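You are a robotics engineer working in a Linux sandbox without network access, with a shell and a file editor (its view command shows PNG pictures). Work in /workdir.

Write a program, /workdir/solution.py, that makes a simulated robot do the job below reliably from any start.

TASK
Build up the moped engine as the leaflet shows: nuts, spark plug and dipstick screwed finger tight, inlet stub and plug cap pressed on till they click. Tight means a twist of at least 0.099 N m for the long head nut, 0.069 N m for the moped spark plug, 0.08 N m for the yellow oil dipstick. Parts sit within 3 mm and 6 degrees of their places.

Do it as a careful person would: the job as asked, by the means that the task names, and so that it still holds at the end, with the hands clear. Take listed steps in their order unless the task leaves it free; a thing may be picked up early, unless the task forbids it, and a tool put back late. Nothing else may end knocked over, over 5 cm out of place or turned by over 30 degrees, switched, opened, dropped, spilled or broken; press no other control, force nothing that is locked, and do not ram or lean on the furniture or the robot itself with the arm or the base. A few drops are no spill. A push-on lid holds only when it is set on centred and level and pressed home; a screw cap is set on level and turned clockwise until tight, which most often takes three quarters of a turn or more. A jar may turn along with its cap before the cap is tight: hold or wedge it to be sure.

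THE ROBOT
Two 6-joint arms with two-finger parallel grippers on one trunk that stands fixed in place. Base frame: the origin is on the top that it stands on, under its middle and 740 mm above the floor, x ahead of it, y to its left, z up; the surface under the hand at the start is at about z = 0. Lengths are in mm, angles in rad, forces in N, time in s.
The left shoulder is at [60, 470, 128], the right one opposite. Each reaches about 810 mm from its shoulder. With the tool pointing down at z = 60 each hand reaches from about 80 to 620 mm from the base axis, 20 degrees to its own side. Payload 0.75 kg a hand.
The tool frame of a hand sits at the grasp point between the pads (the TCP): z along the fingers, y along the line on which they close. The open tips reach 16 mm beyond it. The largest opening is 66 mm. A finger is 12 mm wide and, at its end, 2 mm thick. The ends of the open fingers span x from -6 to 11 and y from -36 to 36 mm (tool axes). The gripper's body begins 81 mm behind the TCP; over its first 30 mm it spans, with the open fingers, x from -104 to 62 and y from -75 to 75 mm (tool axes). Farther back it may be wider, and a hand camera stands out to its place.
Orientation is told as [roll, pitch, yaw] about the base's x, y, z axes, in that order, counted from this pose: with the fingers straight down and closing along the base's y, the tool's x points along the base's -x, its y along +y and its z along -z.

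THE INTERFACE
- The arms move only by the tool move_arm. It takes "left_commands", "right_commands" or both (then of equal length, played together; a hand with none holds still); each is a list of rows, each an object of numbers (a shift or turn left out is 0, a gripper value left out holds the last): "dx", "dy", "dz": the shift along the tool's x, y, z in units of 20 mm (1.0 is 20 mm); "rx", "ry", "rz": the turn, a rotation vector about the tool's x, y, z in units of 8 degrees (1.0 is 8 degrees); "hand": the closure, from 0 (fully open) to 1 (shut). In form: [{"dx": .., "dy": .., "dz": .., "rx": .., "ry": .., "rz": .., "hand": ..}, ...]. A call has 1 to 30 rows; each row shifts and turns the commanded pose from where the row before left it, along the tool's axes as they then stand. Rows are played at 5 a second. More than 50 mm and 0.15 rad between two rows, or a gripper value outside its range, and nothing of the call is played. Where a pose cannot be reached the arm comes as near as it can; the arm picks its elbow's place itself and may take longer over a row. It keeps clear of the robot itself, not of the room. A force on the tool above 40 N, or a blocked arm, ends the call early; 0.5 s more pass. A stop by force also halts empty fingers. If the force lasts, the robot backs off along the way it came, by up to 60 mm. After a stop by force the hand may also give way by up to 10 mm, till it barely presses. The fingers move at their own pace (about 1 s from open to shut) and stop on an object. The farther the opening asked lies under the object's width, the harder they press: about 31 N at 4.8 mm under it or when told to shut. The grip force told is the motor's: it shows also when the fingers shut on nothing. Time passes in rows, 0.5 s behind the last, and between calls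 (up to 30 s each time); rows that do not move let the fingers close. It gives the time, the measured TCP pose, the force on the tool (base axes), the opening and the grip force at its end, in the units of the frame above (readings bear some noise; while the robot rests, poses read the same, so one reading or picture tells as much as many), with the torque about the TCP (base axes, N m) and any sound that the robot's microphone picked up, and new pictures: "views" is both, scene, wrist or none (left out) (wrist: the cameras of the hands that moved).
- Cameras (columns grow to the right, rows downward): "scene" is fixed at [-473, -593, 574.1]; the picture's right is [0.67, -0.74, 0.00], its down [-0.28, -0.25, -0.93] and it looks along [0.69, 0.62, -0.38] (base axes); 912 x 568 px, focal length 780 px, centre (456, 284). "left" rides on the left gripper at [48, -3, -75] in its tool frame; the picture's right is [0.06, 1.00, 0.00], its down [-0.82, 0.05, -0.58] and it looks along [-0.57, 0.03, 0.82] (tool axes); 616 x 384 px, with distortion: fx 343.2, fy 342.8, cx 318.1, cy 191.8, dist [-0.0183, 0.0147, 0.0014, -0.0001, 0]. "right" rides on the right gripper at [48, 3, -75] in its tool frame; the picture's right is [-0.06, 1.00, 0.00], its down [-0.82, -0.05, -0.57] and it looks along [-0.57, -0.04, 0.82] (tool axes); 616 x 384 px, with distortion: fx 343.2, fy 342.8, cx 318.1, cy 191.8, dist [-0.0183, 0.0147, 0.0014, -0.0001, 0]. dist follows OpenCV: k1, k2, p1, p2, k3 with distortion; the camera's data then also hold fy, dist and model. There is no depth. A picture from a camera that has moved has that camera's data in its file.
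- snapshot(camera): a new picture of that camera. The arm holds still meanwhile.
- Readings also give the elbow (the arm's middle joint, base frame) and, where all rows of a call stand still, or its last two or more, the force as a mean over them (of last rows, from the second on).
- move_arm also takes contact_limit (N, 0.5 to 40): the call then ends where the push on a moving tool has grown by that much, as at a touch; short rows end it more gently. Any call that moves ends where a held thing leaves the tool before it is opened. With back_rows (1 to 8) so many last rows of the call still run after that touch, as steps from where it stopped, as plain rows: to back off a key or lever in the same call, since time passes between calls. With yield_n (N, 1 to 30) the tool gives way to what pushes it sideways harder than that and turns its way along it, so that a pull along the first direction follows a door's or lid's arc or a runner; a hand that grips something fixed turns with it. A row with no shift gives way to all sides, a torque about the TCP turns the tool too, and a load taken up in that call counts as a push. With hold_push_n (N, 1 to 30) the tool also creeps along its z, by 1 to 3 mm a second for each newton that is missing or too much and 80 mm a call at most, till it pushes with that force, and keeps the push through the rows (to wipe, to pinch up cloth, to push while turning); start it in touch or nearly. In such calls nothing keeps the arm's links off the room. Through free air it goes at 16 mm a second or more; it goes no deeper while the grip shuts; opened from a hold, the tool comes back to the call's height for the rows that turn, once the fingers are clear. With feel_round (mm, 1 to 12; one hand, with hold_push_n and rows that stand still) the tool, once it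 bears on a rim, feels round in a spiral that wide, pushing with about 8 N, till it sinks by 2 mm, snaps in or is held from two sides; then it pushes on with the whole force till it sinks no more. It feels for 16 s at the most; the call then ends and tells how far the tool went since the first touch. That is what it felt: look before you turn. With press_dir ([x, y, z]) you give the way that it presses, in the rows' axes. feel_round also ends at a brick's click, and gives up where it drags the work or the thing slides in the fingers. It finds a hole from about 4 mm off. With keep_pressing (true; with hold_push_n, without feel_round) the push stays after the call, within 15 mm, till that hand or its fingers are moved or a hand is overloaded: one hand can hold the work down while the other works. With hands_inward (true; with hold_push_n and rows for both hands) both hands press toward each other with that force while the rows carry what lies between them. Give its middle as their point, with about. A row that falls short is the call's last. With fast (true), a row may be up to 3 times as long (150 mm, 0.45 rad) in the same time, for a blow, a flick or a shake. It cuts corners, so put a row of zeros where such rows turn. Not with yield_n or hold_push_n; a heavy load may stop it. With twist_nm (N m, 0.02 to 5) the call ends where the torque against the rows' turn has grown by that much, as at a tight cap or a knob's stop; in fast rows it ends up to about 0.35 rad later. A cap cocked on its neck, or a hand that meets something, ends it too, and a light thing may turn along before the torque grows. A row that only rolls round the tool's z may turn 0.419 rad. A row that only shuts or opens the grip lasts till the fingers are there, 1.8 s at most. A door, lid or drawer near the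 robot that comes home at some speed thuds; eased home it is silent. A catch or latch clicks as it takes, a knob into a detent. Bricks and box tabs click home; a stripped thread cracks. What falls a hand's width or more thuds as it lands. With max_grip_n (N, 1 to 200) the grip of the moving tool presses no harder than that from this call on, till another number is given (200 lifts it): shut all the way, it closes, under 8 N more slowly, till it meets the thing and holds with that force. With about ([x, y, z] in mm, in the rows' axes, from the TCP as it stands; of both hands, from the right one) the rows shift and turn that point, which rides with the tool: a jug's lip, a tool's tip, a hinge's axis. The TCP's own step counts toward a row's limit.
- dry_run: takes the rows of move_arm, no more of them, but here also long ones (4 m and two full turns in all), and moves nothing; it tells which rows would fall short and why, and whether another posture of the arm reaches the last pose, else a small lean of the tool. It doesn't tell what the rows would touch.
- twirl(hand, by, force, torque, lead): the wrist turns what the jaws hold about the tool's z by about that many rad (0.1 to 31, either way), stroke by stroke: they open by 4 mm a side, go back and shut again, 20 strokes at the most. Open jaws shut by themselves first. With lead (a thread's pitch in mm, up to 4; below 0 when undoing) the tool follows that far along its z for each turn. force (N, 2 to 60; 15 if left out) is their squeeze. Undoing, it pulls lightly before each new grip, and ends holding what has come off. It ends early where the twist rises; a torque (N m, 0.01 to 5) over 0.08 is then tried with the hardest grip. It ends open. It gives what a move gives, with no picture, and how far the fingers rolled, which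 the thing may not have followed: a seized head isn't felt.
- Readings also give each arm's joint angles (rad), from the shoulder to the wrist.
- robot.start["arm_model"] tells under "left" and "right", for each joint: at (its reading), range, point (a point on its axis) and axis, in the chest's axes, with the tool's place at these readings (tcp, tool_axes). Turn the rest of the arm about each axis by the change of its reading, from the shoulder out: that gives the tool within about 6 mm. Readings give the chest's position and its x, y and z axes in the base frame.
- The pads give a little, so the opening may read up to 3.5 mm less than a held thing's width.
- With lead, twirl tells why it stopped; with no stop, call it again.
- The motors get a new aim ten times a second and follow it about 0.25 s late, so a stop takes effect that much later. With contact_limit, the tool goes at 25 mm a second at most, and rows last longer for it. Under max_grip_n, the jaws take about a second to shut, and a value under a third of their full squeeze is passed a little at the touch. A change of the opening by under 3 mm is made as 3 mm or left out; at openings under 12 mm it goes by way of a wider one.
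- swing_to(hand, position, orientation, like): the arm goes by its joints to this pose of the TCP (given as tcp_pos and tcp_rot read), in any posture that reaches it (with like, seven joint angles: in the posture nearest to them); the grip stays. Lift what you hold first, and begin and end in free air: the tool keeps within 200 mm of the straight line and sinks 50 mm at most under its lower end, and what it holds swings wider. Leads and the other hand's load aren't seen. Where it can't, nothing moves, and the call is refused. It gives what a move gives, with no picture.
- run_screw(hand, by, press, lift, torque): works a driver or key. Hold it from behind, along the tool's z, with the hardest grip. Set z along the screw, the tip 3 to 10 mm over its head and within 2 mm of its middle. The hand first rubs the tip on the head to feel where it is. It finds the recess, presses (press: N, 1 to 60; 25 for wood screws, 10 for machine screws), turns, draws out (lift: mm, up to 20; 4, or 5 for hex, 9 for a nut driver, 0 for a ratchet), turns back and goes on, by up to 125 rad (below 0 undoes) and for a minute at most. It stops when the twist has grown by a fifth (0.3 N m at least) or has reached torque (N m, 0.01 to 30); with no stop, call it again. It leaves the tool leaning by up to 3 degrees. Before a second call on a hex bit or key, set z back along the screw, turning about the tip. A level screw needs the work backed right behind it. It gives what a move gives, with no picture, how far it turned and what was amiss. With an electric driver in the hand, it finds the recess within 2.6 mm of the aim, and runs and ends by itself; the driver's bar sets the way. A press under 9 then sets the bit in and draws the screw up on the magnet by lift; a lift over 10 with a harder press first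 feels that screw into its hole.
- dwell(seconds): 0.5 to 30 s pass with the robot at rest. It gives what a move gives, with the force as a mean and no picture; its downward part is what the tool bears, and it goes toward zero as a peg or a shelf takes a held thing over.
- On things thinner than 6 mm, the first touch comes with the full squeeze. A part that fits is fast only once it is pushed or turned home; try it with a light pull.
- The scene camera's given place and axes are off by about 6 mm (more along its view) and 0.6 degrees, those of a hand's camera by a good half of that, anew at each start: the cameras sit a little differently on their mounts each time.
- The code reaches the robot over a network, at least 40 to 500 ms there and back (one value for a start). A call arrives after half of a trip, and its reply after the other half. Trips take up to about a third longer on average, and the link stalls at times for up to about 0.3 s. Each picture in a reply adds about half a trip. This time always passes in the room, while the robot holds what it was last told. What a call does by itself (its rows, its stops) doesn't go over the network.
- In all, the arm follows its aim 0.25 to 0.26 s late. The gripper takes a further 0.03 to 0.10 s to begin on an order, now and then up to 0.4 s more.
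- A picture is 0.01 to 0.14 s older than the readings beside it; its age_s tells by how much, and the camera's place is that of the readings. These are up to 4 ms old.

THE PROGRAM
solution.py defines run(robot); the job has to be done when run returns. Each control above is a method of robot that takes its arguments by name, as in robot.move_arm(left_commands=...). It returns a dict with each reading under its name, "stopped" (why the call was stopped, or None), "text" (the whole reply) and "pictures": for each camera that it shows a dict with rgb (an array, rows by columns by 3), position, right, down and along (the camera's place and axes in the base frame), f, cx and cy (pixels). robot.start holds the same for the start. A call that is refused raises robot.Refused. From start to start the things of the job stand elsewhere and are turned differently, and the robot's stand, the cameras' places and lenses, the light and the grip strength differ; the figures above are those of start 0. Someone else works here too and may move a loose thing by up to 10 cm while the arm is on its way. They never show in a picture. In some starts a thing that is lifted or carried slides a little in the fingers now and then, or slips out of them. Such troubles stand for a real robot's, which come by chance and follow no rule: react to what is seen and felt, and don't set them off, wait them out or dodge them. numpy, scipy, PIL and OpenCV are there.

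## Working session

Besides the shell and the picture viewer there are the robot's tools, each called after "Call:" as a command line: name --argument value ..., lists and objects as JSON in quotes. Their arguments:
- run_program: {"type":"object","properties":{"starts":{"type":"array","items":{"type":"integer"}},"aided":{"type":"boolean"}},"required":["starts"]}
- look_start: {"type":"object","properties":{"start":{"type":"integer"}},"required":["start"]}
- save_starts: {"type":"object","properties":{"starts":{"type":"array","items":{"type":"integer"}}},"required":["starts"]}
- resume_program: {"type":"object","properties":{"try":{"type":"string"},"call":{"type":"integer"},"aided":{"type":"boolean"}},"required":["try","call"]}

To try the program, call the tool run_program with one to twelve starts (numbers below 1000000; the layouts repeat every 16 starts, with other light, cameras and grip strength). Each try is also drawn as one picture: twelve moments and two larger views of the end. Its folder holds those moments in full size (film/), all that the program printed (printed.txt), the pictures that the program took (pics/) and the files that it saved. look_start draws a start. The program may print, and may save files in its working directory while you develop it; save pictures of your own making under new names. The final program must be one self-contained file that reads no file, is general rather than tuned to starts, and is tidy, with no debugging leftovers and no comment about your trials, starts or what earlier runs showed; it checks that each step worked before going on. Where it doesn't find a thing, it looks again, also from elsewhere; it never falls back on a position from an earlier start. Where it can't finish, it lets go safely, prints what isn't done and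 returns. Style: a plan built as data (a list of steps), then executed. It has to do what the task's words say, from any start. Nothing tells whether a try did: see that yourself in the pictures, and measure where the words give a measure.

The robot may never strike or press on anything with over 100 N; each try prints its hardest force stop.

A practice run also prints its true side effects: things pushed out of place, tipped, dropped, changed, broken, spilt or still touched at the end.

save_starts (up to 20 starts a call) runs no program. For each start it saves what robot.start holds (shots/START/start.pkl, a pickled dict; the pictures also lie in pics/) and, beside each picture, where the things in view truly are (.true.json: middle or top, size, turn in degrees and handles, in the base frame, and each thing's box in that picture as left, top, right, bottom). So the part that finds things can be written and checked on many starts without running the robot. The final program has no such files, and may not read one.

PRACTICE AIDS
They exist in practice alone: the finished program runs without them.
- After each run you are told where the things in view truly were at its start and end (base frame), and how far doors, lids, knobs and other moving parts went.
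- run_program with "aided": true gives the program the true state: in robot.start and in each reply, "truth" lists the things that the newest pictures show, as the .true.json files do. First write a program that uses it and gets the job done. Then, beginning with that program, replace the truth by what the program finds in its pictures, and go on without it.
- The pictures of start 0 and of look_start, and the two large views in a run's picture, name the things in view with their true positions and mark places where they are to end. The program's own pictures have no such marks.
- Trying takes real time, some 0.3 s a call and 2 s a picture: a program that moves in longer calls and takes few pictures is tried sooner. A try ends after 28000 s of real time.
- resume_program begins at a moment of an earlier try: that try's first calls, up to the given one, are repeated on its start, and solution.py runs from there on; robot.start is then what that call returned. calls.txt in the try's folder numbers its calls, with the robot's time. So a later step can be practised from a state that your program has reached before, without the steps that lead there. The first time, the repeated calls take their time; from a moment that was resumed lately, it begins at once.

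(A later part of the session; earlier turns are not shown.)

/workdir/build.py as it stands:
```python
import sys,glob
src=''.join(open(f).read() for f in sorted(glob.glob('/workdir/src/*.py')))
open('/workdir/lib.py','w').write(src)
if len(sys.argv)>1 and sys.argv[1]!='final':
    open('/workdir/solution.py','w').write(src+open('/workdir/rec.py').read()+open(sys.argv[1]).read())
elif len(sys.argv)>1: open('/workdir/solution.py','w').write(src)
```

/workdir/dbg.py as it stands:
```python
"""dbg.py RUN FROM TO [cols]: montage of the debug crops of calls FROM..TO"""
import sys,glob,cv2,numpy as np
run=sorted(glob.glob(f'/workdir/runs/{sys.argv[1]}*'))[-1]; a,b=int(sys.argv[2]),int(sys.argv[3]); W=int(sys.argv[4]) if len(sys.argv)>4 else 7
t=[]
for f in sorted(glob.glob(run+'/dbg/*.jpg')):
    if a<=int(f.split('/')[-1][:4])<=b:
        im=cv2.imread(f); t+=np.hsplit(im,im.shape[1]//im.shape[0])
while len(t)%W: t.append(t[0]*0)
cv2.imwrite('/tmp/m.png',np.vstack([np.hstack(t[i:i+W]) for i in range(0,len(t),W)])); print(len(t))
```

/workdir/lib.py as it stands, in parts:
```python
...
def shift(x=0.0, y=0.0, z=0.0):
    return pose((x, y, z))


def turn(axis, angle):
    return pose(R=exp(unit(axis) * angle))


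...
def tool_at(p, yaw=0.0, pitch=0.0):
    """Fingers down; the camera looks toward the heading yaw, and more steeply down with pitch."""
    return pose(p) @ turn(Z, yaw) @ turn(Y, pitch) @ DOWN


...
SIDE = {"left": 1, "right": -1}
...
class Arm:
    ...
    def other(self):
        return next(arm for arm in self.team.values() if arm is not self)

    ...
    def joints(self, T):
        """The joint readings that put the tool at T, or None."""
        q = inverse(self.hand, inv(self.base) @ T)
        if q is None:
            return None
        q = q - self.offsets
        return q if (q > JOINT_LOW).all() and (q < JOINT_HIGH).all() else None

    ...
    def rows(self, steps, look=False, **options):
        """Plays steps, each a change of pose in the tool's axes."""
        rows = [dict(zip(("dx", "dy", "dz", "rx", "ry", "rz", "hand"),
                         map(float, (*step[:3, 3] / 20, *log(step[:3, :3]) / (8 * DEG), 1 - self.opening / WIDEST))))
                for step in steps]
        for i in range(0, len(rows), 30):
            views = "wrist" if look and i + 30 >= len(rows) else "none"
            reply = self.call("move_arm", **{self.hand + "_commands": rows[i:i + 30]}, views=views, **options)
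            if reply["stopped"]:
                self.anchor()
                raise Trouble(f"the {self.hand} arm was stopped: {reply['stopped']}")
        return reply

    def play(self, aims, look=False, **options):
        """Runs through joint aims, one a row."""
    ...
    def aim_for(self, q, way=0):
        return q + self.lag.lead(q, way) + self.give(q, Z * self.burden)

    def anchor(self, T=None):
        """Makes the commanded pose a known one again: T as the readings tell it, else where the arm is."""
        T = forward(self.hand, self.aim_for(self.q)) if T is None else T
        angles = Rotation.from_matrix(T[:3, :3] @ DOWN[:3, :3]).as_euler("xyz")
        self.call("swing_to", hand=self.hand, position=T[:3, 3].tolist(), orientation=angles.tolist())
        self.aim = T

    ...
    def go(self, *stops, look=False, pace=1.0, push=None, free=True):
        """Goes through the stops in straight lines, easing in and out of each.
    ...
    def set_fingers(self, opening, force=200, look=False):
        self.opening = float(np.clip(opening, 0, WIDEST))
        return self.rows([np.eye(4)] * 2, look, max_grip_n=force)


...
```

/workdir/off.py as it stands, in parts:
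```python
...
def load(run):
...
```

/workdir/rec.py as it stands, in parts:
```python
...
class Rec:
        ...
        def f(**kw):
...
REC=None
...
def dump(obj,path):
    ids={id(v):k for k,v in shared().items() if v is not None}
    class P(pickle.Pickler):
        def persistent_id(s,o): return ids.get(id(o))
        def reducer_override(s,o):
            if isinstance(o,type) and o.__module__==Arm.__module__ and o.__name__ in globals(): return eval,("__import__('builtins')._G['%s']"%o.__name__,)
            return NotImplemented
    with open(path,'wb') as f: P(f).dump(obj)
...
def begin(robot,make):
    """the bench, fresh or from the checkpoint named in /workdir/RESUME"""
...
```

```bash
cd /workdir && cut -c1-200 runs/019_start1/log.txt | sed 's/move_arm//; s/{.views.: .none.}//; s/{.views.: .wrist.}/W/' | sed -n '20,75p;112,140p'; python3 dbg.py 019 216 320
```

```text
234 692.9  left 14 W [98.0, -93.5, 73.5] [0.8, -0.7, 0.0] [0.06, -0.05, 0.03] 39.8 0.1 
235 694.5  left 2 {'views': 'none', 'max_grip_n': 200} [98.1, -94.4, 73.7] [-0.8, -0.4, 0.2] [0.02, 0.02, -0.01] 28.8 0.2 
236 696.8  left 8 W [112.2, -109.6, 51.1] [1.2, 1.3, -0.4] [0.02, 0.01, 0.03] 28.8 0.0 
  # fit last_look moved [-0.4  0.3 -0.2] [-0.1  0.1 -0. ] q0.69 n296
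237 698.7  left 5  [109.3, -108.6, 34.8] [0.0, 5.5, -0.5] [-0.04, 0.02, 0.0] 28.8 0.0 
238 700.4  left 5  [110.3, -109.1, 21.2] [-0.4, 5.0, 0.5] [-0.07, 0.03, 0.05] 28.8 0.1 
239 702.1  left 2 {'views': 'none', 'max_grip_n': 15} [110.4, -109.1, 21.4] [-1.0, 3.8, 0.2] [-0.05, 0.0, 0.05] 16.0 13.4 
240 704.0  left 6 W [110.4, -109.4, 48.3] [0.5, -6.8, 0.8] [0.04, 0.07, -0.01] 16.0 13.1 
  # held moved [-0.4 -0.   0.6] [-0.2  2.4 -0.2] off plan [ 0.7 -0.   2.2] [-0.2  2.5 -0.2] q0.64
  # checkpoint 240 brought washer
241 709.4  left 22 W [318.4, 67.7, 272.3] [2.4, -3.5, 2.1] [0.04, -0.02, 0.03] 16.0 12.9 
242 713.6  left 17 W [317.5, 70.4, 276.1] [0.2, 0.7, -1.0] [-0.02, -0.08, 0.02] 16.0 12.4 
  # fit line_up moved [ 0.1 -0.2  0.4] [0.  0.  0.2] q0.53 n317
243 717.9  left 17 W [315.6, 68.5, 237.8] [-0.6, 1.5, -1.5] [-0.01, -0.03, 0.02] 16.0 13.2 
  # held moved [-0.1  0.1  0.5] [ 0.3 -3.5  1.5] off plan [0.6 0.1 2.7] [ 0.1 -1.1  1.3] q0.69
244 719.7  left 5  [317.3, 67.9, 239.0] [0.2, -0.1, 0.1] [0.08, 0.0, 0.0] 16.0 13.1 
245 721.3  left 4  [317.1, 68.1, 235.4] [0.4, -1.9, 0.8] [0.04, 0.01, 0.04] 16.0 12.8 
246 722.8  left 4  [317.8, 67.2, 233.7] [-0.9, 0.4, -0.5] [-0.03, 0.02, -0.02] 16.0 12.7 
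247 724.3  left 4  [317.2, 67.9, 236.1] [-1.0, 0.8, -1.0] [0.0, -0.03, 0.03] 16.0 13.2 
248 726.2  left 6 W [317.5, 67.0, 228.8] [-0.5, -0.6, 0.4] [-0.05, -0.02, 0.02] 16.0 12.8 
  # held moved [ 0.6 -0.2  0.2] [0.2 4.2 0.1] off plan [ 1.2 -0.1  2.9] [0.3 3.2 1.4] q0.47
249 728.2  left 6  [318.4, 66.9, 234.3] [0.5, 0.5, -0.5] [-0.01, 0.0, -0.01] 15.7 14.3 
250 729.7  left 4  [317.7, 66.9, 237.5] [2.6, -4.2, 1.6] [0.06, 0.04, -0.01] 15.7 14.3 
251 731.2  left 4  [316.6, 68.0, 235.9] [-0.4, -0.7, -0.2] [0.0, 0.02, -0.03] 15.7 14.9 
252 732.7  left 4  [318.7, 66.2, 236.0] [1.7, -3.3, 0.8] [0.02, -0.01, -0.03] 15.7 13.9 
253 735.1  left 6 W [317.9, 66.9, 230.4] [0.1, 0.2, 0.1] [-0.03, 0.02, -0.06] 15.1 13.9 
  # held moved [-0.6 -0.2  0.1] [ 0.  -0.3  0.4] off plan [ 0.6 -0.2  3. ] [0.4 2.9 1.7] q0.27
254 736.9  left 5  [319.2, 67.2, 236.6] [-0.1, 0.5, -0.6] [-0.01, -0.03, -0.02] 15.1 13.6 
255 738.4  left 4  [319.3, 68.0, 238.9] [0.4, 1.0, -0.1] [-0.02, 0.04, -0.02] 15.1 13.9 
256 739.9  left 4  [318.5, 66.3, 234.5] [0.8, -2.4, 0.2] [0.0, -0.03, 0.06] 15.1 13.7 
257 741.4  left 4  [319.4, 68.2, 236.0] [1.6, -2.4, 0.5] [-0.01, -0.02, -0.05] 15.1 13.5 
258 743.3  left 6 W [317.2, 68.0, 229.2] [2.1, -3.8, 2.6] [0.0, 0.0, -0.06] 15.1 13.9 
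  # held moved [-0.3  0.  -0.3] [ 0.1 -0.3  0.5] off plan [ 0.3 -0.2  2.7] [0.4 2.6 2.2] q0.29
  # checkpoint 258 entered washer
259 745.3  left 6 W [317.2, 68.1, 227.9] [-0.2, 0.5, 4.6] [-0.06, -0.06, -0.02] 15.1 14.0 
  # held moved [-0.6 -0.  -0.6] [ 0.  -1.2  1.2] off plan [-0.3 -0.2  2.1] [0.4 1.5 3.5] q0.30
260 746.8  left 2 {'views': 'none', 'max_grip_n': 200} [317.0, 68.6, 224.6] [-0.9, 1.3, 0.4] [-0.06, -0.04, -0.01] 25.2 0.0 
261 748.7  left 6  [316.5, 69.7, 258.6] [2.3, -3.1, 1.1] [0.06, -0.01, -0.01] 25.2 0.0 
262 752.8  left 17 W [304.8, 60.9, 265.0] [0.1, 0.3, -0.4] [0.04, -0.02, 0.04] 25.2 0.0 
263 759.7  left 30  [301.9, 75.9, 265.2] [2.2, -4.5, 2.5] [0.05, -0.01, 0.0] 25.2 0.1 
264 761.5  left 5 W [301.7, 76.9, 265.7] [0.5, 0.4, 0.8] [-0.04, -0.04, -0.02] 25.2 0.1 
  # checkpoint 264 mounted washer
265 765.1  left 13  [270.7, 386.3, 290.1] [-0.2, -0.6, 0.0] [0.05, 0.04, 0.03] 25.2 0.1 
266 768.3  right 12 W [249.0, -230.4, 83.9] [-1.1, -0.9, 0.9] [-0.02, -0.04, -0.02] 27.2 0.1 
267 773.5  right 22 W [236.5, -244.9, 81.6] [-1.5, -0.8, 1.1] [-0.03, 0.01, 0.02] 27.2 0.0 
268 774.8  right 2 {'views': 'none', 'max_grip_n': 200} [236.4, -244.9, 81.6] [-0.9, 1.0, 0.7] [-0.03, 0.03, 0.02] 27.2 0.2 
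269 778.6  right 15 W [236.7, -232.8, 64.6] [0.0, -0.9, -1.1] [0.06, -0.03, 0.01] 27.2 0.0 
  # fit last_look moved [ 0.4 -0.4  0.1] [ 0.3 -0.2  0. ] q0.63 n265
270 780.4  right 5  [234.9, -232.3, 49.2] [-0.3, -1.6, -0.5] [0.02, 0.01, 0.03] 27.2 0.1 
271 781.9  right 4  [234.6, -232.9, 47.4] [-0.4, -0.8, -0.3] [-0.04, -0.02, 0.01] 27.2 0.1 
272 783.6  right 5  [235.3, -231.3, 32.2] [-0.2, 0.8, -0.9] [-0.01, 0.01, -0.02] 27.2 0.1 
273 785.1  right 2 {'views': 'none', 'max_grip_n': 15} [234.8, -230.5, 32.2] [1.0, 0.9, 0.7] [0.07, 0.0, 0.17] 17.1 13.7 
274 787.0  right 6 W [236.6, -231.2, 63.3] [1.4, 2.1, -1.7] [-0.02, 0.02, 0.19] 16.5 14.3 
  # held moved [-0.8 -0.7 -0.2] [-0.2  2.  -0.5] off plan [ 1.4 -0.7 -1.9] [-0.2  1.9 -0.5] q0.65
275 789.9  right 10  [124.1, -98.0, 26.2] [-0.2, -0.5, 0.4] [-0.04, 0.03, 0.06] 16.0 12.9 
276 791.4  right 4  [124.2, -97.6, 26.7] [0.4, -1.6, 0.1] [0.03, 0.05, 0.01] 16.0 12.3 
  # checkpoint 304 mounted washer
305 869.4  left 30  [268.9, 380.9, 288.3] [1.5, 0.0, 0.3] [-0.02, -0.01, 0.0] 25.2 0.1 
306 871.3  left 5  [269.3, 387.0, 287.6] [-0.9, 0.5, -0.4] [0.03, 0.0, -0.01] 25.2 0.1 
307 874.3  right 11 W [249.3, -272.8, 84.8] [-0.2, -0.4, 0.5] [0.01, 0.01, 0.0] 26.9 0.1 
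308 879.5  right 22 W [235.5, -284.9, 79.8] [0.5, 0.9, 0.1] [0.03, -0.01, 0.02] 26.9 0.0 
309 880.9  right 2 {'views': 'none', 'max_grip_n': 200} [235.0, -284.5, 80.1] [-1.3, 0.2, -0.3] [-0.01, -0.03, -0.06] 29.7 0.0 
310 884.6  right 15 W [236.3, -268.7, 63.2] [-0.4, 1.7, -0.7] [0.04, -0.08, -0.08] 29.7 0.0 
  # fit last_look moved [ 0.9 -0.1  0.1] [ 0.1 -0.1  0. ] q0.34 n258
311 886.4  right 5  [237.3, -266.2, 46.8] [0.9, 0.5, 0.1] [-0.05, 0.0, -0.01] 29.7 0.2 
312 887.9  right 4  [235.1, -272.7, 43.8] [-0.1, -0.6, -1.2] [-0.01, 0.01, 0.05] 29.7 0.1 
313 889.4  right 4  [234.9, -268.3, 46.2] [0.1, -0.9, 0.4] [0.03, -0.03, 0.02] 29.7 0.1 
314 890.9  right 4  [235.1, -269.9, 44.7] [-0.3, 0.6, -0.3] [-0.04, 0.02, -0.02] 29.7 0.0 
315 892.6  right 5  [235.2, -268.9, 36.3] [-5.8, -6.0, 18.8] [0.19, 0.31, 0.08] 30.0 1.0 
316 894.5  right 6  [236.4, -269.2, 62.7] [-0.7, 1.2, -0.7] [-0.03, 0.0, -0.05] 29.7 0.2 
28
```

View /tmp/m.png

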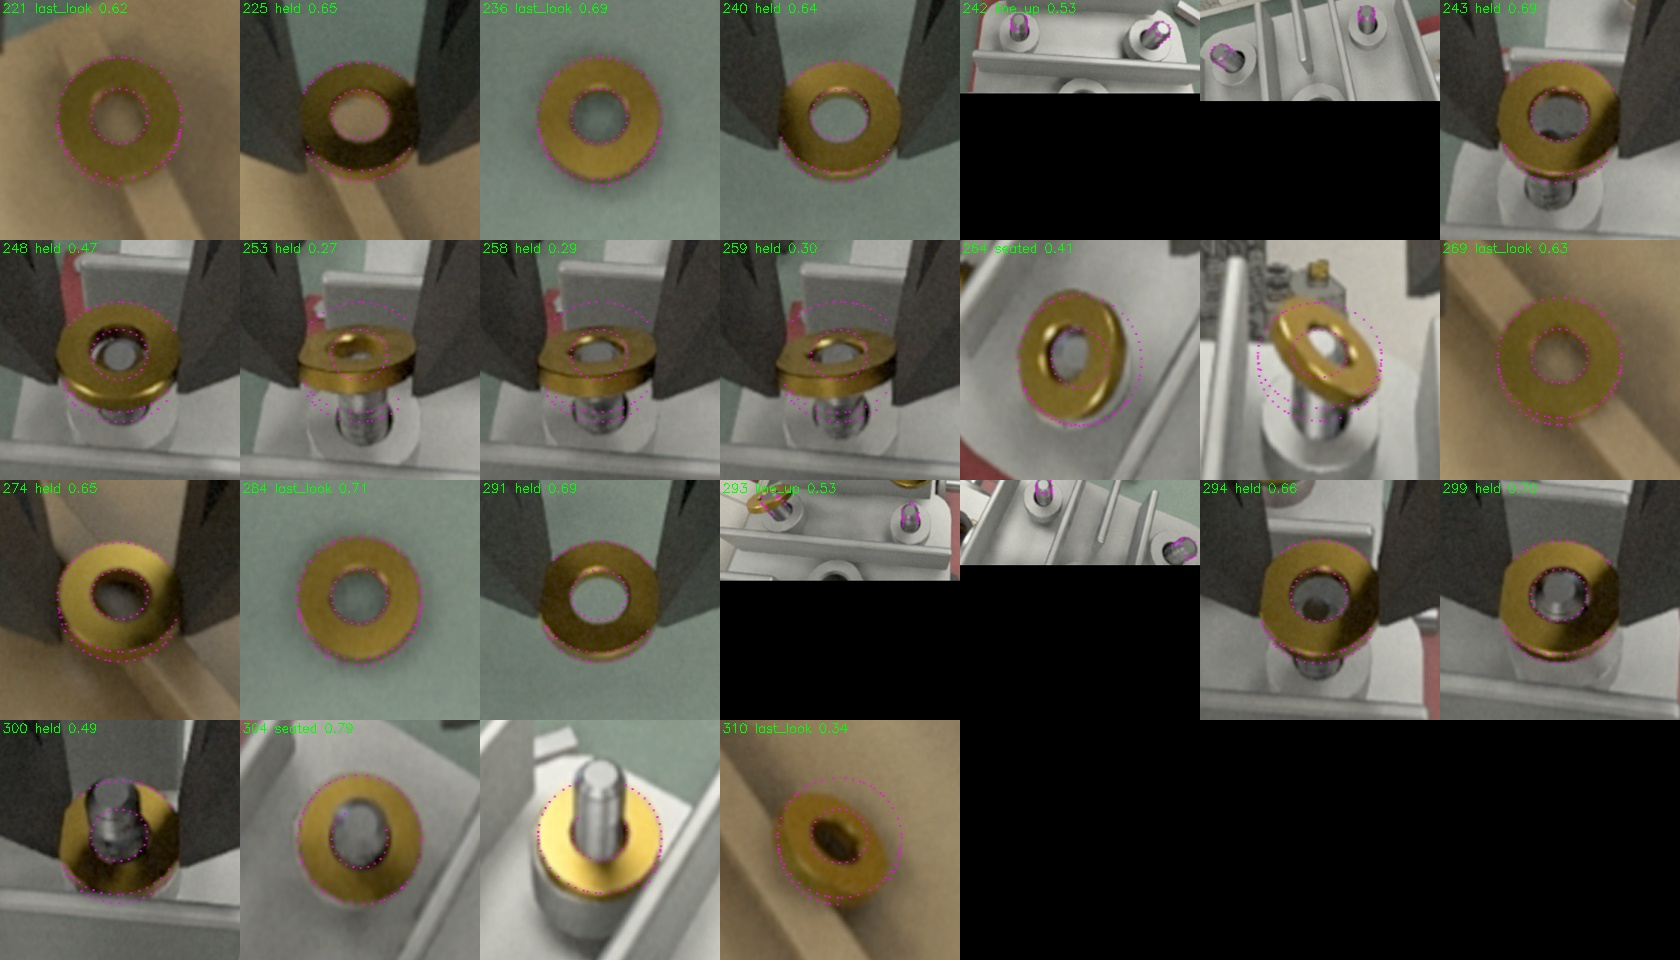

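```bash
cd /workdir && cat > exp/e8.py <<'E'
def run(robot):
    b,resumed=begin(robot,Bench)
    out=[]
    for hand,p in (('left',(320,70,290)),):
        arm=b.arms[hand]; arm.other.anchor(arm.other.home); arm.anchor(arm.home)
        T=tool_at(p,-1.0); arm.go(T); q0=arm.joints(T); base=arm.aim_for(q0)
        def send(tag,offs):
            r=arm.play([base+np.asarray(o)*1e-3*np.ones(6) for o in offs])
            raw=np.array(r[hand+'_joint angles'])[[0,1,3,4,5,6]]; raw[[0,3,5]]*=-SIDE[hand]
            out.append((tag,r['clock'],np.asarray(offs[-1])*np.ones(6),(arm.q-q0)*1e3,(raw-q0)*1e3,arm.wrench.copy()))
        for o in [*range(0,25,2),*range(22,-25,-2),*range(-22,17,2)]: send('stair',[o])
        for k in range(5): send('creep',[16]*10)
        for k in range(3): send('creep half',[11]*10)
        for rep in range(2):
          for period,top,dec in ((1,30,1),(2,18,1),(2,16,.7),(3,16,1.2)):
            for side in (1,-1):
                send('off',[25*side]*3)
                scale=np.array([.7,1,.9,.45,.35,.45])
                n=29//period
                send(f'dither {period} {top} {dec}',[scale*(top-dec*i)*(-1)**i for i in range(n) for _ in range(period)]+[0])
    pickle.dump(out,open('out.pkl','wb'))
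E
python3 build.py exp/e8.py
```

```text
(no output)
```

Call:
run_program --starts '[1,2]'

```text
start 1: the program ran to its end; ended at 210 s after 104 calls; force stops 0; side effects: none; picture: runs/020_start1/film.png
truly, at the start (base frame, mm): green base gasket middle [349.0, 432.0, 25.0], turned -84.0 degrees; cylinder barrel middle [150.0, 224.0, 35.0], turned 47.0 degrees; copper head gasket middle [458.0, 443.0, 25.0], turned -84.0 degrees; cylinder head middle [324.0, 265.0, 18.0], turned -65.0 degrees; thick head washer middle [225.0, -152.0, 22.0], turned -90.0 degrees; thick head washer middle [225.0, -192.0, 22.0], turned -90.0 degrees; thick head washer middle [225.0, -232.0, 22.0], turned -90.0 degrees; thick head washer middle [225.0, -272.0, 22.0], turned -90.0 degrees; reed valve block middle [134.0, -90.0, 23.0], turned 28.0 degrees; long head nut middle [146.0, 121.0, 7.0], turned 104.0 degrees; long head nut middle [125.0, 57.0, 7.0], turned 137.0 degrees; long head nut middle [315.0, -317.0, 19.0], turned 85.0 degrees; long head nut middle [154.0, -13.0, 7.0], turned -129.0 degrees; black inlet stub middle [172.0, -244.0, 16.0], turned -81.0 degrees; yellow oil dipstick middle [406.0, -79.0, 24.0], turned -9.0 degrees; moped spark plug middle [381.0, -240.0, 64.0], turned -90.0 degrees
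truly, at the end (base frame, mm): green base gasket middle [349.0, 432.0, 25.0], turned -84.0 degrees; cylinder barrel middle [150.0, 224.0, 35.0], turned 47.0 degrees; copper head gasket middle [458.0, 443.0, 25.0], turned -84.0 degrees; cylinder head middle [324.0, 265.0, 18.0], turned -65.0 degrees; thick head washer middle [225.0, -152.0, 22.0], turned -90.0 degrees; thick head washer middle [225.0, -192.0, 22.0], turned -90.0 degrees; thick head washer middle [225.0, -232.0, 22.0], turned -90.0 degrees; thick head washer middle [225.0, -272.0, 22.0], turned -90.0 degrees; reed valve block middle [134.0, -90.0, 23.0], turned 28.0 degrees; long head nut middle [146.0, 121.0, 7.0], turned 104.0 degrees; long head nut middle [125.0, 57.0, 7.0], turned 137.0 degrees; long head nut middle [315.0, -317.0, 19.0], turned 85.0 degrees; long head nut middle [154.0, -13.0, 7.0], turned -129.0 degrees; black inlet stub middle [172.0, -244.0, 16.0], turned -81.0 degrees; yellow oil dipstick middle [406.0, -79.0, 24.0], turned -9.0 degrees; moped spark plug middle [381.0, -240.0, 64.0], turned -90.0 degrees

start 2: the program ran to its end; ended at 196 s after 104 calls; force stops 0; side effects: none; picture: runs/020_start2/film.png
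truly, at the start (base frame, mm): green base gasket middle [275.0, 446.0, 25.0], turned -100.0 degrees; cylinder barrel middle [181.0, 291.0, 35.0], turned 173.0 degrees; copper head gasket middle [383.0, 427.0, 25.0], turned -100.0 degrees; cylinder head middle [330.0, 282.0, 18.0], turned -107.0 degrees; thick head washer middle [224.0, -176.0, 22.0], turned -89.0 degrees; thick head washer middle [224.0, -216.0, 22.0], turned -89.0 degrees; thick head washer middle [225.0, -256.0, 22.0], turned -89.0 degrees; thick head washer middle [226.0, -296.0, 22.0], turned -89.0 degrees; reed valve block middle [177.0, -167.0, 23.0], turned -6.0 degrees; long head nut middle [125.0, 147.0, 7.0], turned -165.0 degrees; long head nut middle [242.0, -330.0, 19.0], turned -9.0 degrees; long head nut middle [188.0, -350.0, 7.0], turned -155.0 degrees; long head nut middle [199.0, -102.0, 7.0], turned 118.0 degrees; black inlet stub middle [277.0, -157.0, 28.0], turned -177.0 degrees; yellow oil dipstick middle [341.0, -281.0, 26.0], turned 59.0 degrees; moped spark plug middle [381.0, -262.0, 64.0], turned -89.0 degrees
truly, at the end (base frame, mm): green base gasket middle [275.0, 446.0, 25.0], turned -100.0 degrees; cylinder barrel middle [181.0, 291.0, 35.0], turned 173.0 degrees; copper head gasket middle [383.0, 427.0, 25.0], turned -100.0 degrees; cylinder head middle [330.0, 282.0, 18.0], turned -107.0 degrees; thick head washer middle [224.0, -176.0, 22.0], turned -89.0 degrees; thick head washer middle [224.0, -216.0, 22.0], turned -89.0 degrees; thick head washer middle [225.0, -256.0, 22.0], turned -89.0 degrees; thick head washer middle [226.0, -296.0, 22.0], turned -89.0 degrees; reed valve block middle [177.0, -167.0, 23.0], turned -6.0 degrees; long head nut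 middle [125.0, 147.0, 7.0], turned -165.0 degrees; long head nut middle [242.0, -330.0, 19.0], turned -9.0 degrees; long head nut middle [188.0, -350.0, 7.0], turned -155.0 degrees; long head nut middle [199.0, -102.0, 7.0], turned 118.0 degrees; black inlet stub middle [277.0, -157.0, 28.0], turned -177.0 degrees; yellow oil dipstick middle [341.0, -281.0, 26.0], turned 59.0 degrees; moped spark plug middle [381.0, -262.0, 64.0], turned -89.0 degrees
```

```bash
cd /workdir && python3 - <<'E'
import pickle,numpy as np
np.set_printoptions(suppress=True,linewidth=200,precision=1,formatter={'float':lambda x:f'{x:6.1f}'})
o=pickle.load(open('runs/020_start1/out.pkl','rb'))
for tag,t,off,q,raw,w in o:
    if tag!='off': print(f'{tag[:14]:14s}{t:6.1f} {off[0]:4.0f}',q[:5],raw[:3])
o=pickle.load(open('runs/020_start2/out.pkl','rb'))
for tag,t,off,q,raw,w in o:
    if tag[0] in 'cd': print(f'{tag[:14]:14s}{t:6.1f} {off[0]:4.0f}',q[:5])
E
```

```text
stair            7.2    0 [  -4.3    2.1   10.2    2.3   -1.3] [  -3.6    1.8   12.4]
stair            8.1    2 [  -0.6   -0.9    6.2    0.1    3.7] [  -0.6   -2.2    7.4]
stair            9.0    4 [   2.9   -7.4   33.7    0.1  -17.3] [   3.4   -7.2   33.4]
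stair            9.9    6 [   2.8  -13.5   26.6    4.6   -6.1] [   3.4  -10.2   21.4]
stair           10.8    8 [   7.3  -11.0   32.3    3.5   -9.3] [   6.4   -9.2   29.4]
stair           11.9   10 [   9.1  -12.7   52.7    6.1   -9.1] [   8.4  -10.2   47.4]
stair           12.8   12 [   9.7  -11.7   38.0   10.6    2.6] [  10.4  -10.2   36.4]
stair           13.7   14 [  12.8  -12.6   40.0   10.9    3.5] [  13.4  -10.2   38.4]
stair           14.6   16 [  13.6   -2.3   26.7   16.7   15.4] [  13.4   -2.2   26.4]
stair           15.5   18 [  12.9    4.8   34.5   18.9    5.4] [  13.4    6.8   33.4]
stair           16.5   20 [  17.0    2.8   38.2   17.1   12.8] [  17.4    4.8   35.4]
stair           17.4   22 [  20.7    7.7   25.6   17.4   24.3] [  20.4    8.8   26.4]
stair           18.4   24 [  24.2   14.2   41.8   17.4    8.7] [  24.4   11.8   45.4]
stair           19.3   22 [  24.3    8.9   27.1   20.9   24.6] [  24.4    8.8   28.4]
stair           20.2   20 [  24.5    8.1   27.2   17.4   18.4] [  24.4    8.8   26.4]
stair           21.1   18 [  24.3   10.3   19.6   15.1   20.8] [  24.4    8.8   22.4]
stair           21.9   16 [  24.6   10.1   18.4   14.7    9.1] [  24.4   10.8   19.4]
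stair           22.9   14 [  23.5    5.5   16.3   14.7   15.9] [  24.4    6.8   15.4]
stair           23.7   12 [  22.5   13.7  -16.8   11.1   31.9] [  22.4   11.8  -13.6]
stair           24.6   10 [  20.2   14.3  -18.5    8.6   29.0] [  20.4   13.8  -19.6]
stair           25.6    8 [  18.2   23.3  -22.4    3.9   24.0] [  18.4   18.8  -15.6]
stair           26.7    6 [  14.3   20.3   -9.8    5.0   16.4] [  13.4   18.8   -8.6]
stair           27.6    4 [  11.7   14.0  -41.1    5.8   29.0] [  11.4   10.8  -34.6]
stair           28.5    2 [  10.1   12.5  -10.5    4.6    3.0] [  10.4   10.8   -6.6]
stair           29.5    0 [   7.7    2.7  -16.2    4.6   13.5] [   8.4    3.8  -17.6]
stair           30.4   -2 [   6.9   -0.8  -17.9   -0.1   12.7] [   6.4    3.8  -24.6]
stair           31.3   -4 [   1.9    3.7   -9.3   -0.1   -1.4] [   1.4    4.8  -10.6]
stair           32.4   -6 [   1.8    4.0  -23.5   -5.8    9.6] [   1.4    1.8  -17.6]
stair           33.3   -8 [   1.8    2.5  -36.4  -10.4    8.9] [   1.4    1.8  -33.6]
stair           34.2  -10 [  -0.6    1.1  -26.9  -11.5   -2.2] [  -0.6   -0.2  -24.6]
stair           35.1  -12 [  -4.1   -5.8  -53.0  -10.5   16.8] [  -3.6   -5.2  -52.6]
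stair           36.0  -14 [  -4.3   -5.8  -52.5  -11.7   11.3] [  -3.6   -5.2  -53.6]
stair           36.9  -16 [  -5.6   -7.6  -59.0  -14.0   10.6] [  -5.6   -5.2  -64.6]
stair           37.8  -18 [  -9.0   -1.1  -68.2  -16.1    6.3] [  -9.6   -0.2  -71.6]
stair           38.7  -20 [ -11.1    1.2  -68.7  -18.2    1.4] [ -10.6    1.8  -69.6]
stair           39.6  -22 [ -15.0    3.5  -66.6  -18.2    2.0] [ -14.6    1.8  -60.6]
stair           40.5  -24 [ -15.4   -6.8  -48.2  -23.5   -8.1] [ -16.6   -5.2  -52.6]
stair           41.3  -22 [ -15.4  -11.5  -38.6  -23.4  -18.0] [ -16.6  -14.2  -34.6]
stair           42.4  -20 [ -15.1  -14.0  -40.9  -18.9   -9.2] [ -16.6  -14.2  -39.6]
stair           43.4  -18 [ -15.7  -16.6  -49.4  -19.1    4.8] [ -16.6  -15.2  -48.6]
stair           44.3  -16 [ -15.1   -8.2  -47.5  -20.1   -2.4] [ -16.6   -5.2  -50.6]
stair           45.2  -14 [ -15.4   -3.1  -40.6  -18.0   -1.4] [ -16.6   -5.2  -36.6]
stair           46.1  -12 [ -15.5   -5.8  -34.8  -11.2   -1.5] [ -14.6   -5.2  -36.6]
stair           47.0  -10 [ -10.4   -0.7  -59.0  -11.7   22.7] [ -10.6   -5.2  -50.6]
stair           47.9   -8 [  -7.7    0.8  -18.0  -10.4   -5.8] [  -7.6    3.8  -20.6]
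stair           49.1   -6 [  -6.6   -8.1  -23.7   -4.7    5.8] [  -5.6   -9.2  -22.6]
stair           50.1   -4 [  -5.4    3.6  -20.5   -4.7   -0.1] [  -5.6    1.8  -17.6]
stair           51.1   -2 [  -2.4   -3.9  -17.3   -0.1    7.2] [  -2.6   -3.2  -17.6]
stair           52.0    0 [  -0.9   -0.4  -29.0   -0.2   11.4] [  -2.6    1.8  -31.6]
stair           53.0    2 [   1.0   -2.2   -2.4   -0.0    2.6] [   1.4    1.8  -10.6]
stair           54.1    4 [   4.2    8.7  -29.8    0.0   23.1] [   4.4   11.8  -34.6]
stair           55.0    6 [   4.2   13.3  -32.6    8.1   24.2] [   4.4   11.8  -31.6]
stair           55.9    8 [   6.9   13.3  -31.6    8.1   23.3] [   6.4   13.8  -33.6]
stair           56.8   10 [   6.7   15.7  -18.1   10.7   25.2] [   8.4   15.8  -19.6]
stair           57.7   12 [   8.8   15.8  -13.2   10.9   28.2] [   8.4   13.8  -10.6]
stair           58.6   14 [  11.8   20.3  -16.7   10.8   24.4] [  13.4   17.8   -8.6]
stair           59.5   16 [  13.1   11.8   -2.4   10.9   23.4] [  13.4   17.8  -12.6]
creep           62.2   16 [  15.1   13.7   -3.2    8.8   24.3] [  15.4   17.8   -8.6]
creep           64.9   16 [  15.6   16.8   -8.0    8.8   28.0] [  15.4   15.8   -6.6]
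creep           67.6   16 [  16.0   14.7   -3.4    8.9   25.6] [  15.4   15.8   -6.6]
creep           70.3   16 [  16.2   17.1   -7.8    8.9   28.5] [  15.4   15.8   -5.6]
creep           73.0   16 [  16.4   16.4   -6.0    8.9   27.5] [  15.4   15.8   -5.6]
creep half      75.7   11 [  15.5   17.0   -3.9   10.9   16.8] [  15.4   17.8   -3.6]
creep half      78.4   11 [  15.3   15.6   -1.8   10.9   16.0] [  15.4   15.8   -3.6]
creep half      81.1   11 [  14.9   15.0   -1.1   10.9   15.9] [  15.4   15.8   -1.6]
dither 1 30 1   90.0    0 [   4.0   -9.8   -4.4    2.2    7.1] [   4.4   -9.2   -5.6]
dither 1 30 1   99.1    0 [   1.9   10.3  -31.6   -2.4   14.3] [   1.4    8.8  -29.6]
dither 2 18 1  107.0    0 [   5.3   23.9  -49.5   -2.4   21.7] [   4.4   24.8  -52.6]
dither 2 18 1  114.9    0 [   2.5   19.7  -36.9   -0.0   16.2] [   3.4   18.8  -34.6]
dither 2 16 0. 122.7    0 [   3.8   17.4  -59.5   -0.2   28.2] [   4.4   17.8  -57.6]
dither 2 16 0. 130.5    0 [   5.0   16.6  -38.9   -0.0   22.3] [   4.4   15.8  -36.6]
dither 3 16 1. 138.1    0 [   4.6   -0.2  -13.7   -0.0   13.9] [   4.4    3.8  -20.6]
dither 3 16 1. 145.7    0 [   1.3    7.7    0.2    0.1   -0.8] [   1.4    8.8   -3.6]
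dither 1 30 1  154.6    0 [   6.5    4.5  -32.6   -2.4   21.1] [   6.4    6.8  -36.6]
dither 1 30 1  163.7    0 [   5.4   20.1  -31.2   -4.6   13.1] [   4.4   20.8  -31.6]
dither 2 18 1  171.5    0 [   7.0   14.2  -21.3   -2.3    9.1] [   6.4   11.8  -17.6]
dither 2 18 1  179.3    0 [   6.9    7.0  -30.2   -2.5   11.2] [   6.4   10.8  -38.6]
dither 2 16 0. 187.1    0 [   5.6   18.5  -48.1   -5.9   19.7] [   6.4   18.8  -48.6]
dither 2 16 0. 194.9    0 [   6.4    8.7  -36.1   -4.7   20.4] [   6.4   10.8  -38.6]
dither 3 16 1. 202.5    0 [   6.9   25.9  -35.8   -2.3   11.9] [   6.4   22.8  -29.6]
dither 3 16 1. 210.1    0 [   7.3   16.6  -23.3   -4.5    8.8] [   6.4   17.8  -24.6]
creep           53.7   16 [  10.2    2.1   15.5   18.8   15.1]
creep           56.2   16 [  10.6    2.2   16.1   18.8   14.4]
creep           58.8   16 [  11.2    2.1   17.1   18.8   13.6]
creep           61.4   16 [  11.6    1.7   18.9   18.8   12.1]
creep           63.9   16 [  12.0    5.1   13.3   18.8   16.4]
creep half      66.5   11 [  12.2    6.0   17.0    8.5    4.9]
creep half      69.1   11 [  12.4    6.7   15.0    8.6    6.2]
creep half      71.6   11 [  12.5    4.5   17.8    8.5    3.6]
dither 1 30 1   80.2    0 [   2.1   -4.4  -12.6   -2.4    7.0]
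dither 1 30 1   89.2    0 [   0.3   -3.7  -18.1    2.2    9.7]
dither 2 18 1   96.7    0 [   0.4    9.1  -13.1   -1.2    1.0]
dither 2 18 1  104.3    0 [  -2.1   -9.5    1.2   -0.1   -7.8]
dither 2 16 0. 111.8    0 [  -0.5   -9.6  -10.6   -3.6   -2.8]
dither 2 16 0. 119.3    0 [  -0.7   -7.7    6.7   -4.6   -8.0]
dither 3 16 1. 126.7    0 [   0.2   -6.5   -8.0   -2.4    4.5]
dither 3 16 1. 134.2    0 [  -0.1   -0.2    0.7   -2.3   -5.5]
dither 1 30 1  142.7    0 [  -1.5    3.1    4.2   -2.3   -5.3]
dither 1 30 1  151.4    0 [   3.6   12.1  -13.9   -3.4    5.8]
dither 2 18 1  159.0    0 [   0.6    6.6  -26.4   -4.7    3.8]
dither 2 18 1  166.5    0 [  -0.5   21.0  -30.9   -2.3    7.9]
dither 2 16 0. 174.1    0 [   1.4    1.1  -10.6   -0.1    0.6]
dither 2 16 0. 181.6    0 [  -0.3    6.8  -12.6   -2.3    4.9]
dither 3 16 1. 188.9    0 [   4.8    8.3  -35.2   -2.4   18.0]
dither 3 16 1. 196.4    0 [   1.9   -4.4  -14.5   -2.4    4.9]
```

```bash
cd /workdir && cat > exp/e8.py <<'E'
def run(robot):
    b,resumed=begin(robot,Bench)
    hand='left'; arm=b.arms[hand]; arm.other.anchor(arm.other.home); arm.anchor(arm.home)
    T=tool_at((320,70,290),-1.0); arm.go(T); q0=arm.joints(T); A=arm.aim.copy()
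    def raw():
        r=REC.last; raw=np.array(r[hand+'_joint angles'])[[0,1,3,4,5,6]]; raw[[0,3,5]]*=-SIDE[hand]; return (raw-q0)*1e3
    def series(tag,f,n=10):
        v=[]
        for i in range(n): f(i); v.append(raw())
        v=np.array(v); print(tag,'elbow',v[:,2].round().astype(int),'roll',v[:,3].round().astype(int),'waist',v[:,0].round().astype(int))
    series('zero',lambda i:arm.rows([np.eye(4)]))
    series('tiny',lambda i:arm.rows([shift(z=1e-3*(-1)**i)]))
    series('0.1',lambda i:arm.rows([shift(z=.1*(-1)**i)]))
    series('0.4',lambda i:arm.rows([shift(z=.4*(-1)**i)]))
    series('1.0',lambda i:arm.rows([shift(z=1*(-1)**i)]))
    series('there and back',lambda i:arm.rows([shift(z=3),shift(z=-3),np.eye(4),np.eye(4)]))
    series('there and back + tiny',lambda i:arm.rows([shift(z=3),shift(z=-3),shift(z=.01),shift(z=-.01)]))
    series('roll',lambda i:arm.rows([turn(Z,.1*(-1)**i)]))
    series('swing',lambda i:arm.anchor(A))
    series('swing2',lambda i:(arm.anchor(shift(z=-10)@A),arm.anchor(A)),8)
    series('contact',lambda i:arm.rows([shift(z=3),shift(z=-3)],contact_limit=30))
    series('fingers',lambda i:arm.set_fingers(30+10*(i%2)),8)
E
python3 build.py exp/e8.py
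```

```text
(no output)
```

Call:
run_program --starts '[1]'

```text
start 1: the program ran to its end; ended at 138 s after 127 calls; force stops 0; side effects: none; picture: runs/021_start1/film.png
truly, at the start (base frame, mm): green base gasket middle [349.0, 432.0, 25.0], turned -84.0 degrees; cylinder barrel middle [150.0, 224.0, 35.0], turned 47.0 degrees; copper head gasket middle [458.0, 443.0, 25.0], turned -84.0 degrees; cylinder head middle [324.0, 265.0, 18.0], turned -65.0 degrees; thick head washer middle [225.0, -152.0, 22.0], turned -90.0 degrees; thick head washer middle [225.0, -192.0, 22.0], turned -90.0 degrees; thick head washer middle [225.0, -232.0, 22.0], turned -90.0 degrees; thick head washer middle [225.0, -272.0, 22.0], turned -90.0 degrees; reed valve block middle [134.0, -90.0, 23.0], turned 28.0 degrees; long head nut middle [146.0, 121.0, 7.0], turned 104.0 degrees; long head nut middle [125.0, 57.0, 7.0], turned 137.0 degrees; long head nut middle [315.0, -317.0, 19.0], turned 85.0 degrees; long head nut middle [154.0, -13.0, 7.0], turned -129.0 degrees; black inlet stub middle [172.0, -244.0, 16.0], turned -81.0 degrees; yellow oil dipstick middle [406.0, -79.0, 24.0], turned -9.0 degrees; moped spark plug middle [381.0, -240.0, 64.0], turned -90.0 degrees
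truly, at the end (base frame, mm): green base gasket middle [349.0, 432.0, 25.0], turned -84.0 degrees; cylinder barrel middle [150.0, 224.0, 35.0], turned 47.0 degrees; copper head gasket middle [458.0, 443.0, 25.0], turned -84.0 degrees; cylinder head middle [324.0, 265.0, 18.0], turned -65.0 degrees; thick head washer middle [225.0, -152.0, 22.0], turned -90.0 degrees; thick head washer middle [225.0, -192.0, 22.0], turned -90.0 degrees; thick head washer middle [225.0, -232.0, 22.0], turned -90.0 degrees; thick head washer middle [225.0, -272.0, 22.0], turned -90.0 degrees; reed valve block middle [134.0, -90.0, 23.0], turned 28.0 degrees; long head nut middle [146.0, 121.0, 7.0], turned 104.0 degrees; long head nut middle [125.0, 57.0, 7.0], turned 137.0 degrees; long head nut middle [315.0, -317.0, 19.0], turned 85.0 degrees; long head nut middle [154.0, -13.0, 7.0], turned -129.0 degrees; black inlet stub middle [172.0, -244.0, 16.0], turned -81.0 degrees; yellow oil dipstick middle [406.0, -79.0, 24.0], turned -9.0 degrees; moped spark plug middle [381.0, -240.0, 64.0], turned -90.0 degrees
zero elbow [5 7 7 7 7 7 7 7 8 8] roll [2 0 0 0 0 0 0 0 0 0] waist [-6 -6 -6 -6 -6 -6 -6 -6 -6 -4]
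tiny elbow [8 8 8 8 8 8 8 8 8 8] roll [0 0 0 0 0 0 0 0 0 0] waist [-4 -4 -4 -4 -4 -4 -4 -4 -4 -4]
0.1 elbow [15 15 12 10 10  8  7  8  8  8] roll [0 0 0 0 0 0 0 0 0 0] waist [-4 -4 -4 -4 -4 -4 -4 -4 -4 -4]
0.4 elbow [  8  -2  -4 -14 -16 -18 -18 -16 -16 -16] roll [0 0 0 0 0 0 0 0 0 0] waist [-4 -3 -3 -3 -3 -3 -3 -3 -3 -3]
1.0 elbow [ 3  7  5  3  1 10 10 -2 -7 -6] roll [0 0 0 0 0 0 0 0 0 0] waist [-3 -3 -3 -3 -3 -3 -3 -1 -1 -1]
there and back elbow [ 1 -9 -7 10  0  3 -4  1  0 10] roll [0 0 0 0 0 0 0 0 0 0] waist [-1 -1 -1 -1 -1 -1 -1 -1 -1 -1]
there and back + tiny elbow [15  3 10 26 10  8  1 19 -9 28] roll [0 0 0 0 0 0 0 0 0 0] waist [-1 -1 -1 -1 -1 -1 -1 -1 -1 -1]
roll elbow [  3 -13  -9 -25  -9  -2   0 -23  -7  -4] roll [ 0 -2 -2 -2  2  2  2  0  3  2] waist [-1 -1 -1 -1 -1 -1 -1 -1 -1 -1]
swing elbow [-4 -6 -6 -6 -6 -7 -7 -7 -7 -9] roll [2 2 2 2 2 2 2 2 2 2] waist [-1 -1 -1 -1 -1 -1 -1 -1 -1 -1]
swing2 elbow [ 7  1  7  5 -6 10  5  8] roll [2 2 2 2 2 2 2 2] waist [-1 -1 -1 -1 -1 -1 -1 -1]
contact elbow [-4  3 12  7 -2 -2 -4 -9  3 14] roll [2 2 2 2 2 2 2 2 2 2] waist [-1 -1 -1 -1 -1 -1 -1 -1 -1 -1]
fingers elbow [14 14 14 14 15 17 17 15] roll [ 0 -2 -3  0 -2  0 -2 -2] waist [-1 -1 -1 -1 -1 -1 -1 -1]
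```

```bash
cd /workdir && cat runs/021_start1/printed.txt
```

```text
zero elbow [5 7 7 7 7 7 7 7 8 8] roll [2 0 0 0 0 0 0 0 0 0] waist [-6 -6 -6 -6 -6 -6 -6 -6 -6 -4]
tiny elbow [8 8 8 8 8 8 8 8 8 8] roll [0 0 0 0 0 0 0 0 0 0] waist [-4 -4 -4 -4 -4 -4 -4 -4 -4 -4]
0.1 elbow [15 15 12 10 10  8  7  8  8  8] roll [0 0 0 0 0 0 0 0 0 0] waist [-4 -4 -4 -4 -4 -4 -4 -4 -4 -4]
0.4 elbow [  8  -2  -4 -14 -16 -18 -18 -16 -16 -16] roll [0 0 0 0 0 0 0 0 0 0] waist [-4 -3 -3 -3 -3 -3 -3 -3 -3 -3]
1.0 elbow [ 3  7  5  3  1 10 10 -2 -7 -6] roll [0 0 0 0 0 0 0 0 0 0] waist [-3 -3 -3 -3 -3 -3 -3 -1 -1 -1]
there and back elbow [ 1 -9 -7 10  0  3 -4  1  0 10] roll [0 0 0 0 0 0 0 0 0 0] waist [-1 -1 -1 -1 -1 -1 -1 -1 -1 -1]
there and back + tiny elbow [15  3 10 26 10  8  1 19 -9 28] roll [0 0 0 0 0 0 0 0 0 0] waist [-1 -1 -1 -1 -1 -1 -1 -1 -1 -1]
roll elbow [  3 -13  -9 -25  -9  -2   0 -23  -7  -4] roll [ 0 -2 -2 -2  2  2  2  0  3  2] waist [-1 -1 -1 -1 -1 -1 -1 -1 -1 -1]
swing elbow [-4 -6 -6 -6 -6 -7 -7 -7 -7 -9] roll [2 2 2 2 2 2 2 2 2 2] waist [-1 -1 -1 -1 -1 -1 -1 -1 -1 -1]
swing2 elbow [ 7  1  7  5 -6 10  5  8] roll [2 2 2 2 2 2 2 2] waist [-1 -1 -1 -1 -1 -1 -1 -1]
contact elbow [-4  3 12  7 -2 -2 -4 -9  3 14] roll [2 2 2 2 2 2 2 2 2 2] waist [-1 -1 -1 -1 -1 -1 -1 -1 -1 -1]
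fingers elbow [14 14 14 14 15 17 17 15] roll [ 0 -2 -3  0 -2  0 -2 -2] waist [-1 -1 -1 -1 -1 -1 -1 -1]
```

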